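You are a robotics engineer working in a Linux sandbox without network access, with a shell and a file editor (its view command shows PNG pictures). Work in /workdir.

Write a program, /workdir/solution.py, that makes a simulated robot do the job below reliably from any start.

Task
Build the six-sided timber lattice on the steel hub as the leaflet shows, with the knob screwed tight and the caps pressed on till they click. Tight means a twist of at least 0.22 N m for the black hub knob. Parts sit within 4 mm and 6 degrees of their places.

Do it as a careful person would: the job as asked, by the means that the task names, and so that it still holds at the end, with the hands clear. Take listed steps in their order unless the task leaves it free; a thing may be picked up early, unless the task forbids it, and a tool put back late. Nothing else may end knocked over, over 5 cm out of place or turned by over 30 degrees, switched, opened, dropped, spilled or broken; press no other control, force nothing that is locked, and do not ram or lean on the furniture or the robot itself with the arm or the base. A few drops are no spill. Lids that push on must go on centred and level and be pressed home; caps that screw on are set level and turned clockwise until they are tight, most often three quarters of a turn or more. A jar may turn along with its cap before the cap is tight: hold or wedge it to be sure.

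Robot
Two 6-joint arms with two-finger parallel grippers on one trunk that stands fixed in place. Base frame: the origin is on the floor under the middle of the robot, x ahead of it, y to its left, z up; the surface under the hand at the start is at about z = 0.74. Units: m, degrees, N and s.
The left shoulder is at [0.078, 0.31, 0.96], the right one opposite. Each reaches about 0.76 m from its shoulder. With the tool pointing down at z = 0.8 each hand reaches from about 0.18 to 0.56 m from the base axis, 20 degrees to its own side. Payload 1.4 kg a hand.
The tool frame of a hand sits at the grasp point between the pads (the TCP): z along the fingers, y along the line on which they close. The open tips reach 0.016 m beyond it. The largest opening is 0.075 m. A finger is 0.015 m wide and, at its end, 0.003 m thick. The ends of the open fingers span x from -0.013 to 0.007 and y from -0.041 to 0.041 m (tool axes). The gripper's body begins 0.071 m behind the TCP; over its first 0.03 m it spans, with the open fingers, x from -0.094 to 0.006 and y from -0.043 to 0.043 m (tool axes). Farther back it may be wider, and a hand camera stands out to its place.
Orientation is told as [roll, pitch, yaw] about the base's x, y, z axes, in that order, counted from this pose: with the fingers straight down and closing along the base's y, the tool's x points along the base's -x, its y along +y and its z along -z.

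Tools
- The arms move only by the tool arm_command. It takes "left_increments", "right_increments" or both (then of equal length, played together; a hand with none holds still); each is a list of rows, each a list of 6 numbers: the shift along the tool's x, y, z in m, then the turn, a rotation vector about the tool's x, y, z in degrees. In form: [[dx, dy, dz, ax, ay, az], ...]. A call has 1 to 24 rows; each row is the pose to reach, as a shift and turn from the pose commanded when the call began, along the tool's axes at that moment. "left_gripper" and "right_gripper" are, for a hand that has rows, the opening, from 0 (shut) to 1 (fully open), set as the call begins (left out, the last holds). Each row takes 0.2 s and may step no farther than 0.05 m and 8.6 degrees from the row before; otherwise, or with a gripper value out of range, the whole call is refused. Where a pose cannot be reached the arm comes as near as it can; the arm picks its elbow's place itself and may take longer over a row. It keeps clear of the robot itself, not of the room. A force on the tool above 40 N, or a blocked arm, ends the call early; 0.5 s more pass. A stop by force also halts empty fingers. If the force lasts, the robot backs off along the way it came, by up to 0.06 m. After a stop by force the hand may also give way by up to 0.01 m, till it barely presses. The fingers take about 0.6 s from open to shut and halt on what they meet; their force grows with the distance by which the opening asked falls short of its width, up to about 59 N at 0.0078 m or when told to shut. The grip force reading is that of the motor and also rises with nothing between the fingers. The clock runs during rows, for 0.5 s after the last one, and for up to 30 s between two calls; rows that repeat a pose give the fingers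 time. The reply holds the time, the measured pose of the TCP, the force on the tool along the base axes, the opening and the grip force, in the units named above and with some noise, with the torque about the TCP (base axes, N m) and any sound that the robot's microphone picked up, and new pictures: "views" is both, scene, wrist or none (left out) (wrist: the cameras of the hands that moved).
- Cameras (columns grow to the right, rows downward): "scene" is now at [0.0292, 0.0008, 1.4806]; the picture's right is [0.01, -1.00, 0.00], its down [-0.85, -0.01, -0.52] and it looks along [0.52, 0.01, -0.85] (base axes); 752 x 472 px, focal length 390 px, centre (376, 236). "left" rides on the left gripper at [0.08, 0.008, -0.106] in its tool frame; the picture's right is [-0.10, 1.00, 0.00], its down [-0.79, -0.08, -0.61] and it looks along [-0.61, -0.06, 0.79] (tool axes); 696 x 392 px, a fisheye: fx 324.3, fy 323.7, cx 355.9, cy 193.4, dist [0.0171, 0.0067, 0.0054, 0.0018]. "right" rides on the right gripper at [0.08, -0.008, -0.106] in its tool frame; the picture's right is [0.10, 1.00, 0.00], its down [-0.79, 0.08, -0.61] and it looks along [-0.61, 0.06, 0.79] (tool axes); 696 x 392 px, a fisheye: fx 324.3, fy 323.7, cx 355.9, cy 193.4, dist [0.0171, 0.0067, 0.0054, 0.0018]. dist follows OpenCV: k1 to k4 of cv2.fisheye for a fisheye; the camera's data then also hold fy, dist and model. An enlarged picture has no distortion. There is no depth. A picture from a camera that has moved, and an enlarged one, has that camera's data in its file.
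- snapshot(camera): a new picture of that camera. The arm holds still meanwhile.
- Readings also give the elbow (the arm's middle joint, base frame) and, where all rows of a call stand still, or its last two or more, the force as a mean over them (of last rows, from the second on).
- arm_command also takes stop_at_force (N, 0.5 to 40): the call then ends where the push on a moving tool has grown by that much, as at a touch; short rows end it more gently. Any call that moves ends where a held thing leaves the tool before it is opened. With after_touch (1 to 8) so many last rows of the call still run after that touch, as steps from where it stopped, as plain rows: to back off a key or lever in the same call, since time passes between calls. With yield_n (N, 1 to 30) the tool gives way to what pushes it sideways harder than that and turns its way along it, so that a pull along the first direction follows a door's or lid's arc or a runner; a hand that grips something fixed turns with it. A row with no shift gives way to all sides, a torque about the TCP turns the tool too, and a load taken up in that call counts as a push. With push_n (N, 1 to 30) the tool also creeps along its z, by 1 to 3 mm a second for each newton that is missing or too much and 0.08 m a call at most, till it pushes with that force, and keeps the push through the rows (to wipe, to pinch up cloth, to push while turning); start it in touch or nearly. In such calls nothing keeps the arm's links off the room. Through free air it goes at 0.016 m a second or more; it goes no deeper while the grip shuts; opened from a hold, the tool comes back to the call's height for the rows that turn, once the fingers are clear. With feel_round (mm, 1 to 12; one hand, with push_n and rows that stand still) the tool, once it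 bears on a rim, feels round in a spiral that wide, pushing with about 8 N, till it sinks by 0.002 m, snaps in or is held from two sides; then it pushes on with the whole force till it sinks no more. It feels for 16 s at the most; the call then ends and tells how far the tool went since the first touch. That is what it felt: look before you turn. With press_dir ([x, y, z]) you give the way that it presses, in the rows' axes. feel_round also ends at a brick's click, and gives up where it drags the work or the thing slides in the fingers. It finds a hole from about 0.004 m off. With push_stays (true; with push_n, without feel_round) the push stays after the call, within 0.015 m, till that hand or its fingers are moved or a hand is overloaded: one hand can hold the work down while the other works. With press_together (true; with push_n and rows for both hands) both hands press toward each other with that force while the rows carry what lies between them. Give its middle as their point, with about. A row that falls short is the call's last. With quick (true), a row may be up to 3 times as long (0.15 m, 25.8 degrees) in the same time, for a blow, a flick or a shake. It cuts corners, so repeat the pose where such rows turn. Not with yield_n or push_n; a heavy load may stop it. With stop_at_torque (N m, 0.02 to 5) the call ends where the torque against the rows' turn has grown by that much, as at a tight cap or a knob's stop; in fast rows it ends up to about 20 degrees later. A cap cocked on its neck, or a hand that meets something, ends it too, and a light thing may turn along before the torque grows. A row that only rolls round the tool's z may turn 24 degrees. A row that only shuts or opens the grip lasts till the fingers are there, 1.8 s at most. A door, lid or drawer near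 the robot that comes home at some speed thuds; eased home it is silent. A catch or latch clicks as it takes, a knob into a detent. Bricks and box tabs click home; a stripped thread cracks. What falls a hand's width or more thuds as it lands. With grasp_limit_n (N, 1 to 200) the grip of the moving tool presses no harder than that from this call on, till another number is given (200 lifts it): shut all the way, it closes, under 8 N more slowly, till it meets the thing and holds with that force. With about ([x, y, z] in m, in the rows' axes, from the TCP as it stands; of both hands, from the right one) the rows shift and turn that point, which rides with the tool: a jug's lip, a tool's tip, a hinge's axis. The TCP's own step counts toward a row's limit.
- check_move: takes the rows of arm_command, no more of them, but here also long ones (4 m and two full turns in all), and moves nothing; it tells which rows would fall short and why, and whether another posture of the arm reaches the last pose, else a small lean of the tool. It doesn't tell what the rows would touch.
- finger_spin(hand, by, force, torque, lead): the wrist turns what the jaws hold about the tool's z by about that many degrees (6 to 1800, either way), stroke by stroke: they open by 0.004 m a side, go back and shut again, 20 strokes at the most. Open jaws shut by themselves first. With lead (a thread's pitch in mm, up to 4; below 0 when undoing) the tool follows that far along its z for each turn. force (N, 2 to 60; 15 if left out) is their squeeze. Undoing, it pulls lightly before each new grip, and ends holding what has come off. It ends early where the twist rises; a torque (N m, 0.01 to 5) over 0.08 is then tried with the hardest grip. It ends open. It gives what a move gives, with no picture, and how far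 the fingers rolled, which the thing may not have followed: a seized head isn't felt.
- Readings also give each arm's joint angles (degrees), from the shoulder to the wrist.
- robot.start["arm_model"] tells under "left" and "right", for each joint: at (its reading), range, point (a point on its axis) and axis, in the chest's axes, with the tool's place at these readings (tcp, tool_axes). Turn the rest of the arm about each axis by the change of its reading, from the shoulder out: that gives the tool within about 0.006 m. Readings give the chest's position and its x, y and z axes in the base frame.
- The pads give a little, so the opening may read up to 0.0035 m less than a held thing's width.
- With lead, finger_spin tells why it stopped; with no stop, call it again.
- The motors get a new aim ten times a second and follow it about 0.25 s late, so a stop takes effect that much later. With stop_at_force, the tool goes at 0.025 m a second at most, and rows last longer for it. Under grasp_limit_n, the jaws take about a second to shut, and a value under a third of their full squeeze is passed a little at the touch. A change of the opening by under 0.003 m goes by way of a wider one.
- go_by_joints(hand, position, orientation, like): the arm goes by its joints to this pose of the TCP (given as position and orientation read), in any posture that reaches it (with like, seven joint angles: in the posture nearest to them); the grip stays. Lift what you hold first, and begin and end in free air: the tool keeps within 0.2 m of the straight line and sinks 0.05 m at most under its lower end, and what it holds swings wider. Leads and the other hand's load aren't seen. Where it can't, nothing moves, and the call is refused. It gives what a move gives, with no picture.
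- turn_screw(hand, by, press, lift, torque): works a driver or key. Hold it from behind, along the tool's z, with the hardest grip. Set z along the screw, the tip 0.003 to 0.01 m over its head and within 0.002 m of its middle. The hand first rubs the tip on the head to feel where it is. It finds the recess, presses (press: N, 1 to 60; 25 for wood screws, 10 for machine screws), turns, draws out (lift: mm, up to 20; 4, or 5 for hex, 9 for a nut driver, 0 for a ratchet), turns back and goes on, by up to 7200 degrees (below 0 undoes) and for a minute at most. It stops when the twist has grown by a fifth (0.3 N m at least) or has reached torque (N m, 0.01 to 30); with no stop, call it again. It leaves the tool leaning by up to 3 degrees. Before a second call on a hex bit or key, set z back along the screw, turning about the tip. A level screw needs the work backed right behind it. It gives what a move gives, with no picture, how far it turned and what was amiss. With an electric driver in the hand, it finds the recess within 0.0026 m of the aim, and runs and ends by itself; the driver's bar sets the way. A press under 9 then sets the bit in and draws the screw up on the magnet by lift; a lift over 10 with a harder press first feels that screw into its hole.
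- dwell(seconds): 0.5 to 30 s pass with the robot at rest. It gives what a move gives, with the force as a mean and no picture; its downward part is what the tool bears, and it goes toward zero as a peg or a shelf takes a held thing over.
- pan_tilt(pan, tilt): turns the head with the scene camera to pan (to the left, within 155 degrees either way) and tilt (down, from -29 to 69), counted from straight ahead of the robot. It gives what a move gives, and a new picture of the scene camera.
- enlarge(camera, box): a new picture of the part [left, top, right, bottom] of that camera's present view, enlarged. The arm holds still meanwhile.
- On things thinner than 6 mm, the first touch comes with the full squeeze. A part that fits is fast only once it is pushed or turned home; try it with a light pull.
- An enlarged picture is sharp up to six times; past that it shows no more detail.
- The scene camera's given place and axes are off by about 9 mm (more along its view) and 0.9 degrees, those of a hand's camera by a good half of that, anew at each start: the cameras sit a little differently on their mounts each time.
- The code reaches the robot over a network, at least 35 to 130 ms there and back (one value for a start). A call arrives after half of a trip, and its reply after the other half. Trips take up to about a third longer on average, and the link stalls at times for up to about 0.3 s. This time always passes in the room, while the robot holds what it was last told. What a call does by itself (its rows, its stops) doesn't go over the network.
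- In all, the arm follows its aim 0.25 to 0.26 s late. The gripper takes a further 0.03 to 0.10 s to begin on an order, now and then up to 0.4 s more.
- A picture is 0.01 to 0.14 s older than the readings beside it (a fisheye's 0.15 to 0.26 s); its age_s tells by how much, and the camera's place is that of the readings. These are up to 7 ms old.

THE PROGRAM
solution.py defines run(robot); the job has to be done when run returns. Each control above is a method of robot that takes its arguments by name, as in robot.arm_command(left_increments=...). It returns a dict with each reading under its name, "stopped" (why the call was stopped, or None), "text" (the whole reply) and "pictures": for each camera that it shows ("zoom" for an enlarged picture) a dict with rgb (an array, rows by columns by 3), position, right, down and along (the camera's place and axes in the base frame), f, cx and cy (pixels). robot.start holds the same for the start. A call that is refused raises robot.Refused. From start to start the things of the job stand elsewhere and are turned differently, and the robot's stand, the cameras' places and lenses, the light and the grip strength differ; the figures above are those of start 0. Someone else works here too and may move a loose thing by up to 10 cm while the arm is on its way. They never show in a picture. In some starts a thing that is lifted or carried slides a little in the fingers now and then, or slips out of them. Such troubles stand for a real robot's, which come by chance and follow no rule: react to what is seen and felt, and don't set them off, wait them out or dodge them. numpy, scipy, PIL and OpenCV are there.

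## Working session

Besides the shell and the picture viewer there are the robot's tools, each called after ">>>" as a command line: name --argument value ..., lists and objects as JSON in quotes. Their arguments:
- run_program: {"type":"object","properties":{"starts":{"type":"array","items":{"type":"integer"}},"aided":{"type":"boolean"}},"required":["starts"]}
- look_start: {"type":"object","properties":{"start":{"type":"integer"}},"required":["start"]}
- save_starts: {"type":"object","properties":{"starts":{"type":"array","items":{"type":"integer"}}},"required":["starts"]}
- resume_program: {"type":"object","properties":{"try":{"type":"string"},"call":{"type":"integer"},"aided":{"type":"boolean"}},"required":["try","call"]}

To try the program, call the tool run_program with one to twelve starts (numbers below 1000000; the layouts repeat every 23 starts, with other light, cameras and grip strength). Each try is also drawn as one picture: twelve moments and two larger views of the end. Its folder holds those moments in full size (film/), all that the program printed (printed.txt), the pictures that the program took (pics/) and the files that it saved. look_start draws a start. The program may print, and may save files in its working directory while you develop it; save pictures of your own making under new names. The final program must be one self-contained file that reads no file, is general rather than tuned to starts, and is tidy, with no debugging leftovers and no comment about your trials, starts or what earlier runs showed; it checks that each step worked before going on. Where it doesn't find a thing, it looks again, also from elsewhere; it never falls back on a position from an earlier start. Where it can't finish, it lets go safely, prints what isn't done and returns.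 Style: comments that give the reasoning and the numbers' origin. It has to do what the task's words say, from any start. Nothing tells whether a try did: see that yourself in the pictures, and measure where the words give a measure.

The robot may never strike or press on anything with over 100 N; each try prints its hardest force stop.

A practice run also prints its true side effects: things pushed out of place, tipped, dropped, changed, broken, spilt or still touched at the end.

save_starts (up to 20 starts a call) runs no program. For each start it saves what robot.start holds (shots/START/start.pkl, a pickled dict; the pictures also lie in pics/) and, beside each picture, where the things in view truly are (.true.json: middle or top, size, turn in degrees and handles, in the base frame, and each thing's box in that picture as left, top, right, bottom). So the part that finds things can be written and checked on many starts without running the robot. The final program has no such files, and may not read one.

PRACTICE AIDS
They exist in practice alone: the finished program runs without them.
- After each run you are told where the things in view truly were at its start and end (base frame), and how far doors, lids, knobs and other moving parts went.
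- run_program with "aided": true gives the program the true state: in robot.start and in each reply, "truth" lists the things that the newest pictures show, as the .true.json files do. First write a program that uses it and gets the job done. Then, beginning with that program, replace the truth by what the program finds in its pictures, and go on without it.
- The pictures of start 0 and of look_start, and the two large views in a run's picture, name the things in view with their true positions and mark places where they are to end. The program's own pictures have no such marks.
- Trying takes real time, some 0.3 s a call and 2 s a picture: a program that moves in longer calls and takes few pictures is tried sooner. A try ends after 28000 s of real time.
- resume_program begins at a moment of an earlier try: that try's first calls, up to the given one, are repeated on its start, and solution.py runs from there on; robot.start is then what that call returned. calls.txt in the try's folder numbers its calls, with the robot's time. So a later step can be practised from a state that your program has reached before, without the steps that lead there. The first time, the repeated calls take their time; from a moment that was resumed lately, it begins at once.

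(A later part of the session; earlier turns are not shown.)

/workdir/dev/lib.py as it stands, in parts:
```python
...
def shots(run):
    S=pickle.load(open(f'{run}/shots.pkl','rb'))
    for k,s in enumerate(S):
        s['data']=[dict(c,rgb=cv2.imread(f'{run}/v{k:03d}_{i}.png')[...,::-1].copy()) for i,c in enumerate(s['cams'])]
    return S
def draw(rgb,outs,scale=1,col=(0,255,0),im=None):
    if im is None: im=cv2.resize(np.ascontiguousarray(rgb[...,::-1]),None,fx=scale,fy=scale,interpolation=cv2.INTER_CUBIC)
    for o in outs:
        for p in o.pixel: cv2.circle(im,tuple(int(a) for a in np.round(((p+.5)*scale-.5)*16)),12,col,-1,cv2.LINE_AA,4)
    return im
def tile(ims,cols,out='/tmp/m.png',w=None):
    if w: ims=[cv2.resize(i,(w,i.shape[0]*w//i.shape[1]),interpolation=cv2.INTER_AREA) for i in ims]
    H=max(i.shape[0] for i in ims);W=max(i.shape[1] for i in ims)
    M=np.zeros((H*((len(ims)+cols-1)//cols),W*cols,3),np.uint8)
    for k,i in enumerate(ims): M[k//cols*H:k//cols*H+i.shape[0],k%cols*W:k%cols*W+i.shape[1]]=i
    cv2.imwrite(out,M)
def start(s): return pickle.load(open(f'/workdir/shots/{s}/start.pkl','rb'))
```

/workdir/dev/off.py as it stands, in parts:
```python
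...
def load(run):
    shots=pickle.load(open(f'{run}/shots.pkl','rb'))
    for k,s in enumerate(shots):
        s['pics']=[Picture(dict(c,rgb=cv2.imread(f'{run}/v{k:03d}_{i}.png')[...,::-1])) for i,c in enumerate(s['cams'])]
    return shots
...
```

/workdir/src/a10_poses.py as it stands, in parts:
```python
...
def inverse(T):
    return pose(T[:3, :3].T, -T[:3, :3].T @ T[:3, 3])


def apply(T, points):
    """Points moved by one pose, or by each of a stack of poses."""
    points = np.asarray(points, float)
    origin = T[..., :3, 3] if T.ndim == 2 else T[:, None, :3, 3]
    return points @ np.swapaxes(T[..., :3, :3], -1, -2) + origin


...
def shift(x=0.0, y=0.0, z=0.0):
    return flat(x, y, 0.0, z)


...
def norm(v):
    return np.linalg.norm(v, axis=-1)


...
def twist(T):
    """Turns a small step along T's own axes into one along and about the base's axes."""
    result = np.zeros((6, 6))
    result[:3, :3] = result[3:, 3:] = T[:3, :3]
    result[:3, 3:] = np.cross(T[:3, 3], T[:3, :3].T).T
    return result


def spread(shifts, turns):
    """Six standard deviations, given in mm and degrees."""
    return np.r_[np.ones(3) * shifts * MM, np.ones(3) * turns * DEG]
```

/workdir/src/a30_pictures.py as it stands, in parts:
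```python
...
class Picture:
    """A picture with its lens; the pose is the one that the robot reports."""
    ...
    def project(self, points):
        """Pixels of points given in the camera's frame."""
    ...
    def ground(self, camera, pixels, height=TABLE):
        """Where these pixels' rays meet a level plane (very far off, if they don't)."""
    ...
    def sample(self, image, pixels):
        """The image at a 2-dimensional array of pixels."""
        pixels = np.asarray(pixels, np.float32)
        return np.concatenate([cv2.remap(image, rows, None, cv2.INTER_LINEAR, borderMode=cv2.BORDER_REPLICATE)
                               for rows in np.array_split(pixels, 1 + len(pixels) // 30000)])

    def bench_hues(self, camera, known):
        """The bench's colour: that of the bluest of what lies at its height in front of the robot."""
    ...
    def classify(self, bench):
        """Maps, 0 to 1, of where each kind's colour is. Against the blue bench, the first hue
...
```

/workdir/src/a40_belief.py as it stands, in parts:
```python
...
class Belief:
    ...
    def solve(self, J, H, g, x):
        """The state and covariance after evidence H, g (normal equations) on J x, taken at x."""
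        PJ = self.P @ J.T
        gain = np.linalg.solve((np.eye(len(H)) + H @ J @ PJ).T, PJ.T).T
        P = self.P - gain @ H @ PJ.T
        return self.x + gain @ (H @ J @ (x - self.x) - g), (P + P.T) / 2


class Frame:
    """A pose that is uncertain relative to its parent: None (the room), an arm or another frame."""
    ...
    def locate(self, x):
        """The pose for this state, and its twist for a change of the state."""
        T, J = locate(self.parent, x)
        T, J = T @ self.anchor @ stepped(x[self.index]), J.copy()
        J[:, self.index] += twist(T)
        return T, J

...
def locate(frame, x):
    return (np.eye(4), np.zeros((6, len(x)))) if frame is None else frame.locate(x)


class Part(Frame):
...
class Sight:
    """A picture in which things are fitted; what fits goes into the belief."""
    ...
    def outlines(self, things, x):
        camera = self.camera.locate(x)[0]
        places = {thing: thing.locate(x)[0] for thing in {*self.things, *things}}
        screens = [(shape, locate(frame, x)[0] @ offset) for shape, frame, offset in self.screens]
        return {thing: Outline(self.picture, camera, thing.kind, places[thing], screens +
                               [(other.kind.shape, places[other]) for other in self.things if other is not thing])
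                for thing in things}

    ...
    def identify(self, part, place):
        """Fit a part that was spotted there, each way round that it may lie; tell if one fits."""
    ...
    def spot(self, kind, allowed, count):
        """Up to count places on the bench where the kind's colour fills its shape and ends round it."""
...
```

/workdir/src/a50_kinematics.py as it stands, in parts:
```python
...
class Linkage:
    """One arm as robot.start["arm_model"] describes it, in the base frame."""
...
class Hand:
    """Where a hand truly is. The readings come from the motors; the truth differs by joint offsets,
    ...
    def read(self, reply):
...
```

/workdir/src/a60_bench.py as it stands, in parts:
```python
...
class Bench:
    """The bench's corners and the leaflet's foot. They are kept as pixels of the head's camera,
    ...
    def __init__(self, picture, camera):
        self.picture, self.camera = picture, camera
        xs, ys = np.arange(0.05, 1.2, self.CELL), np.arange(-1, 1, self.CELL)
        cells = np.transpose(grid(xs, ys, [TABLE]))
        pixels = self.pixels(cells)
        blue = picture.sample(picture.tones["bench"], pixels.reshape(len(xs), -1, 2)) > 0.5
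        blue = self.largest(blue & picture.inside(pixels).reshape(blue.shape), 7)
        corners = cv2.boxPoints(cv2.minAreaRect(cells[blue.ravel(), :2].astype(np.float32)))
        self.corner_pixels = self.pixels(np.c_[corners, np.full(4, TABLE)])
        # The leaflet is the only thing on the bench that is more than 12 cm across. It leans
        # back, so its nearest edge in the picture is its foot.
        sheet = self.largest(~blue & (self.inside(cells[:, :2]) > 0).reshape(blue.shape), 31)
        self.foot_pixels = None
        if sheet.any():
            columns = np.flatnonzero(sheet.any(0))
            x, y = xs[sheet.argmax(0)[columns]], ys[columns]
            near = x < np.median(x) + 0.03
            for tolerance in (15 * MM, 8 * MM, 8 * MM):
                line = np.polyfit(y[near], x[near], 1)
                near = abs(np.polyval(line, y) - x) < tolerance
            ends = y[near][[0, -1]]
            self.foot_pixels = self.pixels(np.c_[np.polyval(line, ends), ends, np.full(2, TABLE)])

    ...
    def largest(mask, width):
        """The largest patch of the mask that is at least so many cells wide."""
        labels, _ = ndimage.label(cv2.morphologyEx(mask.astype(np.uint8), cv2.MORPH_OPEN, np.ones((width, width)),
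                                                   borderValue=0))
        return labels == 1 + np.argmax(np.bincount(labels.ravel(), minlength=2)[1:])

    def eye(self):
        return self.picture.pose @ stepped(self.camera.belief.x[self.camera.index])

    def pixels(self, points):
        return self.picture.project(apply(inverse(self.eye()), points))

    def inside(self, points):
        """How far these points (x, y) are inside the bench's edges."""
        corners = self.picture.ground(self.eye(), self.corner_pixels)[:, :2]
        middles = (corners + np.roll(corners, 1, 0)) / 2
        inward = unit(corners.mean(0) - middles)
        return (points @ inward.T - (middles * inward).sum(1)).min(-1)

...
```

View /tmp/m.png

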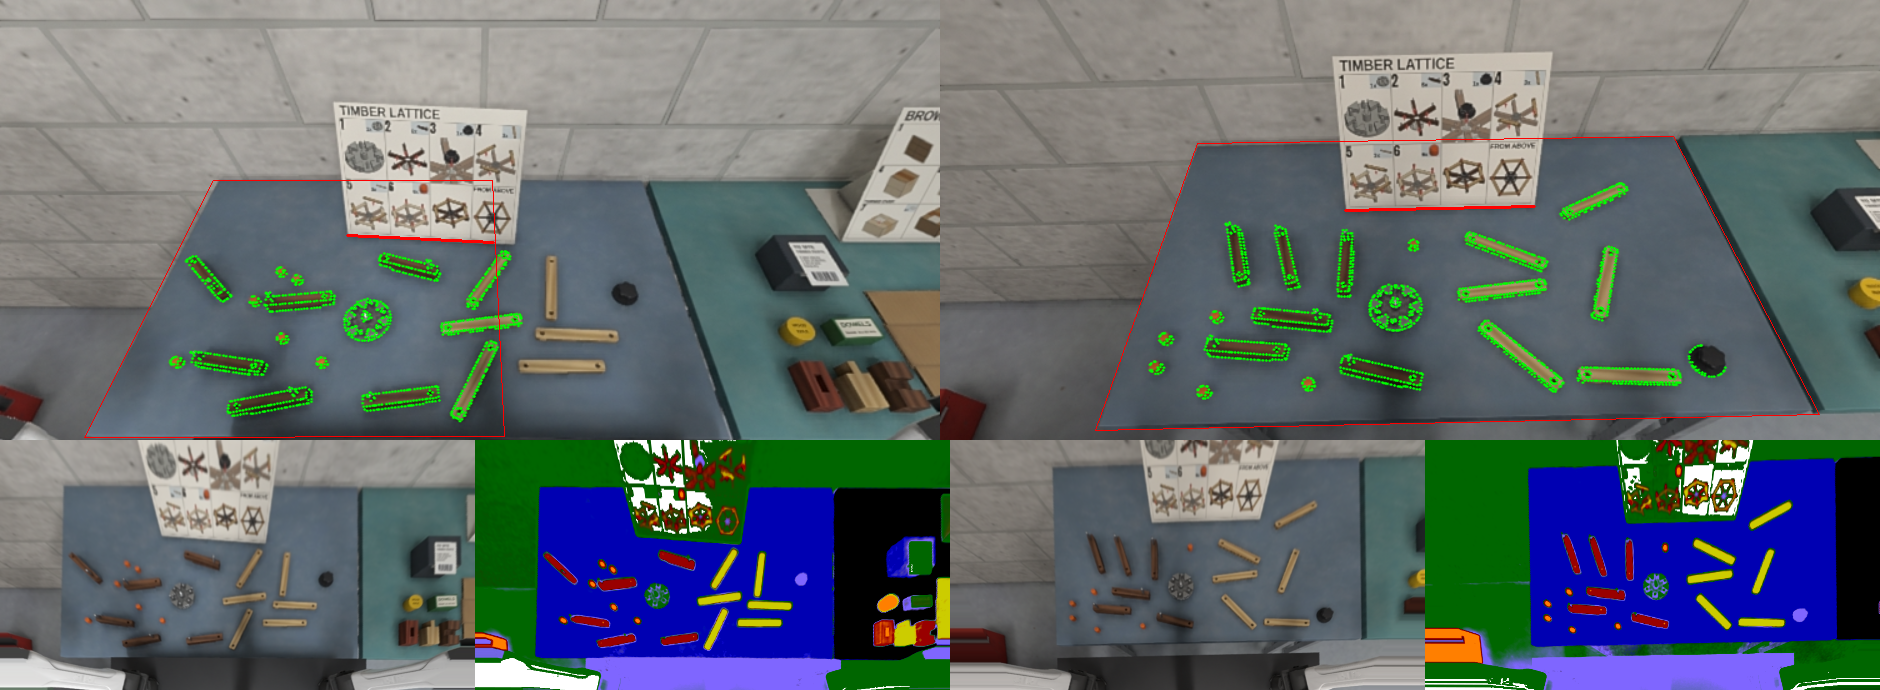

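```bash
cd /workdir && python3 - <<'E'
p='src/a60_bench.py';s=open(p).read()
s=s.replace('''        blue = picture.sample(picture.tones["bench"], pixels.reshape(len(xs), -1, 2)) > 0.5
        blue = self.largest(blue & picture.inside(pixels).reshape(blue.shape), 7)
''','''        blue, pale, dark = (picture.sample(picture.tones[name], pixels.reshape(len(xs), -1, 2)) > 0.5
                            for name in ("bench", "lath", "spoke"))
        # A row of parts may cut the blue in two, so their colours join it up.
        joined = ndimage.binary_closing(blue | pale | dark, np.ones((3, 3)))
        blue &= self.largest(joined & picture.inside(pixels).reshape(blue.shape), 7)
''')
open(p,'w').write(s)
E
cd dev && cat >> lib.py <<'E'
def offline_survey(s):
    S=shots(f'/workdir/runs/008_start{s}');D=S[4]['data'];p=Picture(D[0]);b=p.bench_hues(p.pose,None);p.classify(b)
    B=Belief();cam=Frame(B,p.pose,None,spread(np.array([7,7,11]),.7));parts=[Part(B,k) for k in KINDS for _ in range(k.count)]
    bench=Bench(p,cam);Z=[Picture(d) for d in D[1:]];[z.classify(z.bench_hues(z.pose,b)) for z in Z]
    for kind in KINDS:
        cam.anchor=p.pose
        known=[q for q in parts if q.known];pl=Sight(p,cam,known).spot(kind,bench.in_view,kind.count+2);pix=[bench.pixels(T[:3,3]) for T in pl]
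        for px,T in zip(pix,pl):
            free=[q for q in parts if q.kind is kind and not q.known]
            if not free: continue
            T[:3,3]=p.ground(bench.eye(),px)
            def off(z): cam.anchor=z.pose;return norm((z.project(apply(inverse(cam.pose),T[:3,3]))/(z.width,z.height)-.5))
            z=min(Z,key=off);cam.anchor=z.pose
            sg=Sight(z,cam,[q for q in parts if q.known]);sg.GOOD=.2;sg.identify(free[0],T)
    cam.anchor=p.pose
    return S,B,cam,parts,bench
E
cat > t_cal.py <<'E'
from lib import *
ims=[]
for s in map(int,sys.argv[1:]):
    S,B,cam,parts,bench=offline_survey(s);st=start(s);K=[q for q in parts if q.known];print(s,len(K),end=' ')
    tr=json.load(open(f'../shots/{s}/pics/000_scene.true.json'))['things']
    for h,ks in(('left',(0,1)),('right',(2,3))):
        H=Hand(B,st,h)
        for k in ks:
            H.read(S[k]['last']);t0=time.time()
            for d in S[k]['data'][::-1]:
                p=Picture(d);H.bench=p.bench_hues(p.pose,H.bench);p.classify(H.bench)
                Sight(p,H.camera,H.fingers,[(PALM,H,np.eye(4))]).fit(H.fingers)
            sg=Sight(p,H.camera,K,[(PALM,H,np.eye(4))]+[(f.kind.shape,f,np.eye(4)) for f in H.fingers])
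            seen=[q for q,o in sg.outlines(K,B.x).items() if len(o)>=10 and o.share>.3]
            good=sg.fit(seen,2);print('|',h[0],len(seen),len(good),np.round(np.percentile([o.quality for o in good.values()] or [0],[0,50]),2),'%.1fs'%(time.time()-t0),end=' ')
            ims.append(draw(d['rgb'],sg.outlines(K,B.x).values()))
        T,J=H.locate(B.x);J=np.linalg.solve(twist(shift(*T[:3,3])),J);print('sd',(np.sqrt(np.diag(J@B.P@J.T))/spread(1,1)).round(1)[2:5],end='')
    print()
tile(ims[:8],4,w=480)
E
python3 t_cal.py 3 8 0 1 2 4 5 6 7 9 10 11
```

```text
3 20 | l 16 16 [0.61 0.82] 1.8s | l 8 8 [0.84 0.89] 1.0s sd [0.6 0.2 0.2]| r 9 9 [0.66 0.77] 1.4s | r 7 7 [0.77 0.83] 1.1s sd [0.5 0.2 0.1]
8 20 | l 17 17 [0.66 0.89] 1.9s | l 6 6 [0.73 0.88] 1.0s sd [0.8 0.2 0.2]| r 13 13 [0.71 0.9 ] 1.7s | r 9 9 [0.77 0.83] 1.1s sd [0.6 0.1 0.1]
0 20 | l 13 13 [0.75 0.87] 1.6s | l 7 7 [0.81 0.86] 0.9s sd [0.8 0.2 0.2]| r 14 14 [0.71 0.9 ] 1.6s | r 6 6 [0.81 0.84] 1.0s sd [0.6 0.2 0.2]
1 20 | l 15 14 [0.69 0.84] 1.9s | l 5 5 [0.64 0.9 ] 0.8s sd [0.6 0.1 0.2]| r 10 10 [0.75 0.89] 1.7s | r 7 7 [0.71 0.81] 1.0s sd [0.6 0.2 0.1]
2 20 | l 13 12 [0.76 0.83] 1.7s | l 10 10 [0.67 0.8 ] 1.2s sd [0.6 0.1 0.1]| r 11 11 [0.62 0.85] 1.6s | r 11 11 [0.67 0.84] 1.2s sd [0.6 0.1 0.1]
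4 20 | l 17 17 [0.64 0.87] 2.0s | l 7 7 [0.75 0.87] 1.1s sd [0.6 0.1 0.2]| r 15 15 [0.77 0.89] 2.0s | r 10 10 [0.76 0.83] 1.3s sd [0.6 0.1 0.1]
5 20 | l 18 17 [0.77 0.88] 2.0s | l 8 8 [0.81 0.88] 1.1s sd [0.5 0.1 0.1]| r 7 7 [0.7  0.81] 1.2s | r 6 6 [0.74 0.85] 1.2s sd [0.8 0.2 0.1]
6 20 | l 15 15 [0.58 0.84] 1.8s | l 6 6 [0.77 0.85] 1.0s sd [0.4 0.1 0.1]| r 12 12 [0.62 0.82] 2.0s | r 11 11 [0.75 0.87] 1.2s sd [0.5 0.1 0.1]
7 20 | l 19 18 [0.58 0.82] 2.2s | l 5 5 [0.72 0.78] 1.2s sd [0.8 0.2 0.2]| r 8 8 [0.75 0.89] 1.6s | r 10 10 [0.67 0.82] 1.5s sd [0.6 0.1 0.1]
9 20 | l 16 16 [0.76 0.85] 2.1s | l 9 9 [0.8  0.86] 1.1s sd [0.6 0.1 0.2]| r 18 18 [0.67 0.81] 2.0s | r 7 7 [0.75 0.83] 0.9s sd [0.6 0.2 0.2]
10 20 | l 17 16 [0.69 0.83] 2.0s | l 8 8 [0.71 0.85] 1.1s sd [0.6 0.2 0.2]| r 15 15 [0.61 0.84] 1.8s | r 8 8 [0.74 0.82] 1.2s sd [0.6 0.1 0.2]
11 20 | l 15 14 [0.78 0.88] 1.8s | l 8 8 [0.72 0.88] 0.9s sd [0.5 0.1 0.1]| r 14 14 [0.74 0.87] 1.6s | r 9 9 [0.65 0.83] 1.1s sd [0.4 0.1 0.1]
```

View /tmp/m.png

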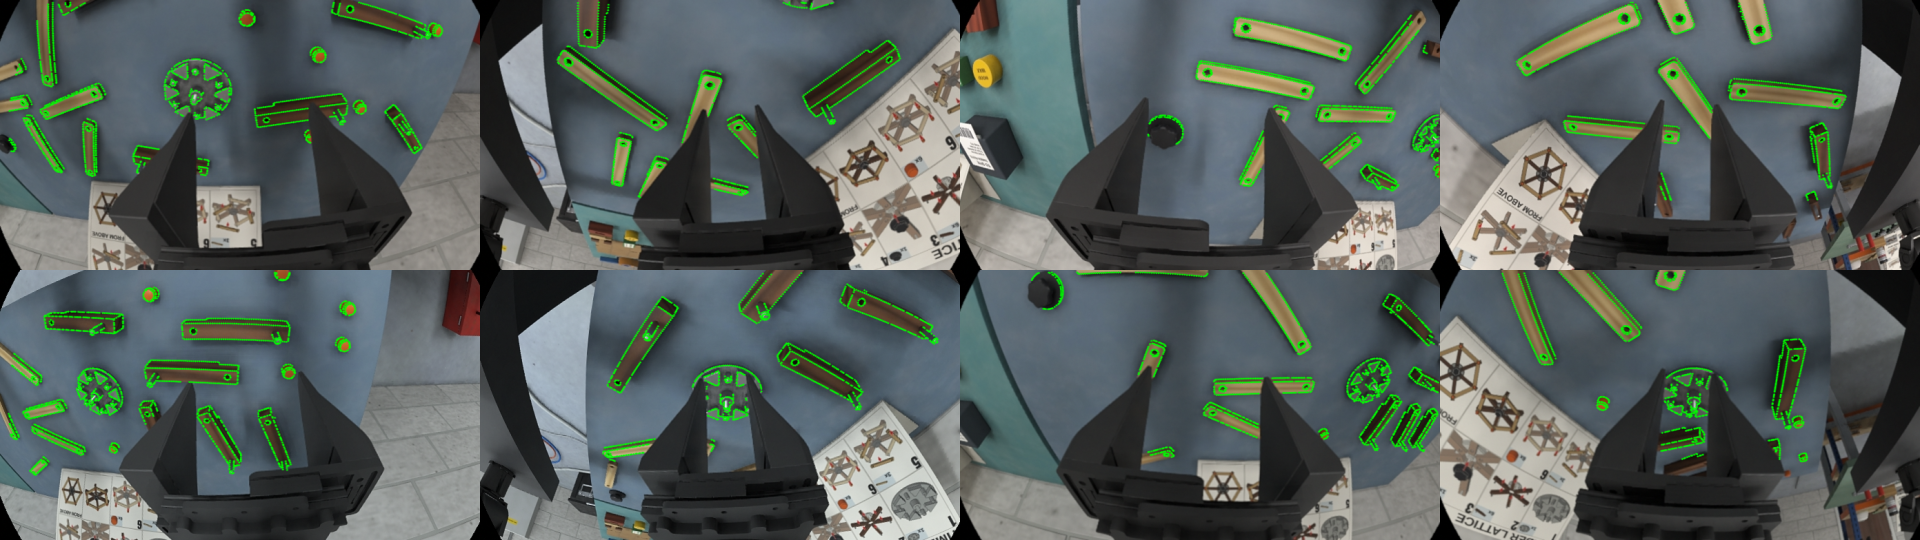

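```bash
cd /workdir/dev && python3 - <<'E'
from lib import *
S=shots('../runs/005_start1');print([(k,s['tag'],len(s['cams'])) for k,s in enumerate(S)])
ims=[]
for k,s in enumerate(S):
    if 'knob' in s['tag']:
        for d in s['data'][1:]: ims.append((255*(d['rgb'][...,::-1]/255.)**.5).astype(np.uint8))
print(len(ims));tile(ims[:4],4,w=440)
print(start(0)['arm_model']['left']);L=Linkage(start(0),'left');print(L.base,L.shoulder,L.upper,L.fore,L.neck,L.wrist,L.signs)
E
grep -n -i "knob" shapes_fit.py | head -20
```

```text
[(0, '', 5), (1, 'hub', 2), (2, 'hub', 2), (3, 'hub', 2), (4, 'hub', 2), (5, 'hub', 2), (6, 'hub', 2), (7, 'spoke', 2), (8, 'spoke', 2), (9, 'spoke', 2), (10, 'spoke', 2), (11, 'spoke', 2), (12, 'spoke', 2), (13, 'spoke', 2), (14, 'cap', 2), (15, 'cap', 2), (16, 'cap', 2), (17, 'cal', 1), (18, 'cal', 1), (19, 'cal', 1), (20, 'cal', 1), (21, 'cal', 1), (22, 'cal', 1), (23, 'cal', 1), (24, 'cal', 1), (25, 'cal', 1), (26, 'cal', 1), (27, 'cal', 1), (28, 'cal', 1), (29, 'cal', 1), (30, 'cal', 1), (31, 'cal', 1), (32, 'cal', 1), (33, 'lath', 2), (34, 'lath', 2), (35, 'lath', 2), (36, 'lath', 2), (37, 'lath', 2), (38, 'knob', 2), (39, 'knob', 2), (40, 'knob', 2), (41, 'knob', 2), (42, 'cal', 1), (43, 'cal', 1), (44, 'cal', 1), (45, 'cal', 1), (46, 'cal', 1), (47, 'cal', 1), (48, 'cal', 1), (49, 'cal', 1), (50, 'cal', 1), (51, 'cal', 1), (52, 'cal', 1), (53, 'cal', 1), (54, 'cal', 1), (55, 'cal', 1), (56, 'cal', 1), (57, 'cal', 1), (58, 'fingers', 2), (59, 'fingers', 2), (60, 'fingers', 2), (61, 'fingers', 2)]
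4
{'at': [-28.63, 5.13, 0.0, 92.03, 82.33, 90.3, -28.45], 'range': [[-148.0, 173.0], [-88.0, 118.0], [0.0, 0.0], [2.0, 175.0], [-88.0, 88.0], [2.0, 178.0], [-118.0, 118.0]], 'point': [[0.06, 0.3, -0.0409], [0.0776, 0.3096, 0.0], [0.0776, 0.3096, 0.0], [0.0983, 0.3209, 0.2629], [0.3182, 0.4409, 0.2919], [0.3535, 0.4602, 0.2183], [0.319, 0.4416, 0.1826]], 'axis': [[0.0, 0.0, -1.0], [-0.4792, 0.8777, 0.0], [0.0, 0.0, 0.0], [-0.4792, 0.8777, 0.0], [-0.4792, 0.8777, 0.0], [0.8777, 0.4792, 0.0089], [-0.0053, -0.0089, 0.9999]], 'slides': [False, False, False, False, False, False, False], 'tcp': [0.2757, 0.4426, 0.0514], 'tool_axes': [[-1.0, -0.0031, -0.0053], [-0.0032, 1.0, 0.0089], [0.0053, 0.0089, -0.9999]]}
[0.0601 0.2999 0.9599] 0.020047938637048686 (0.26395565867761084-1.8412777943316305e-05j) (0.24494343552801623-0.05999777026345862j) 0.07395518805488832 [-0.044   0.     -0.1663] [-1.  1.  1.  1. -1. -1.]
51:def knob_shape(d):
56:MAKE=dict(hub=hub_shape,spoke=spoke_shape,lath=lath_shape,cap=cap_shape,knob=knob_shape)
```

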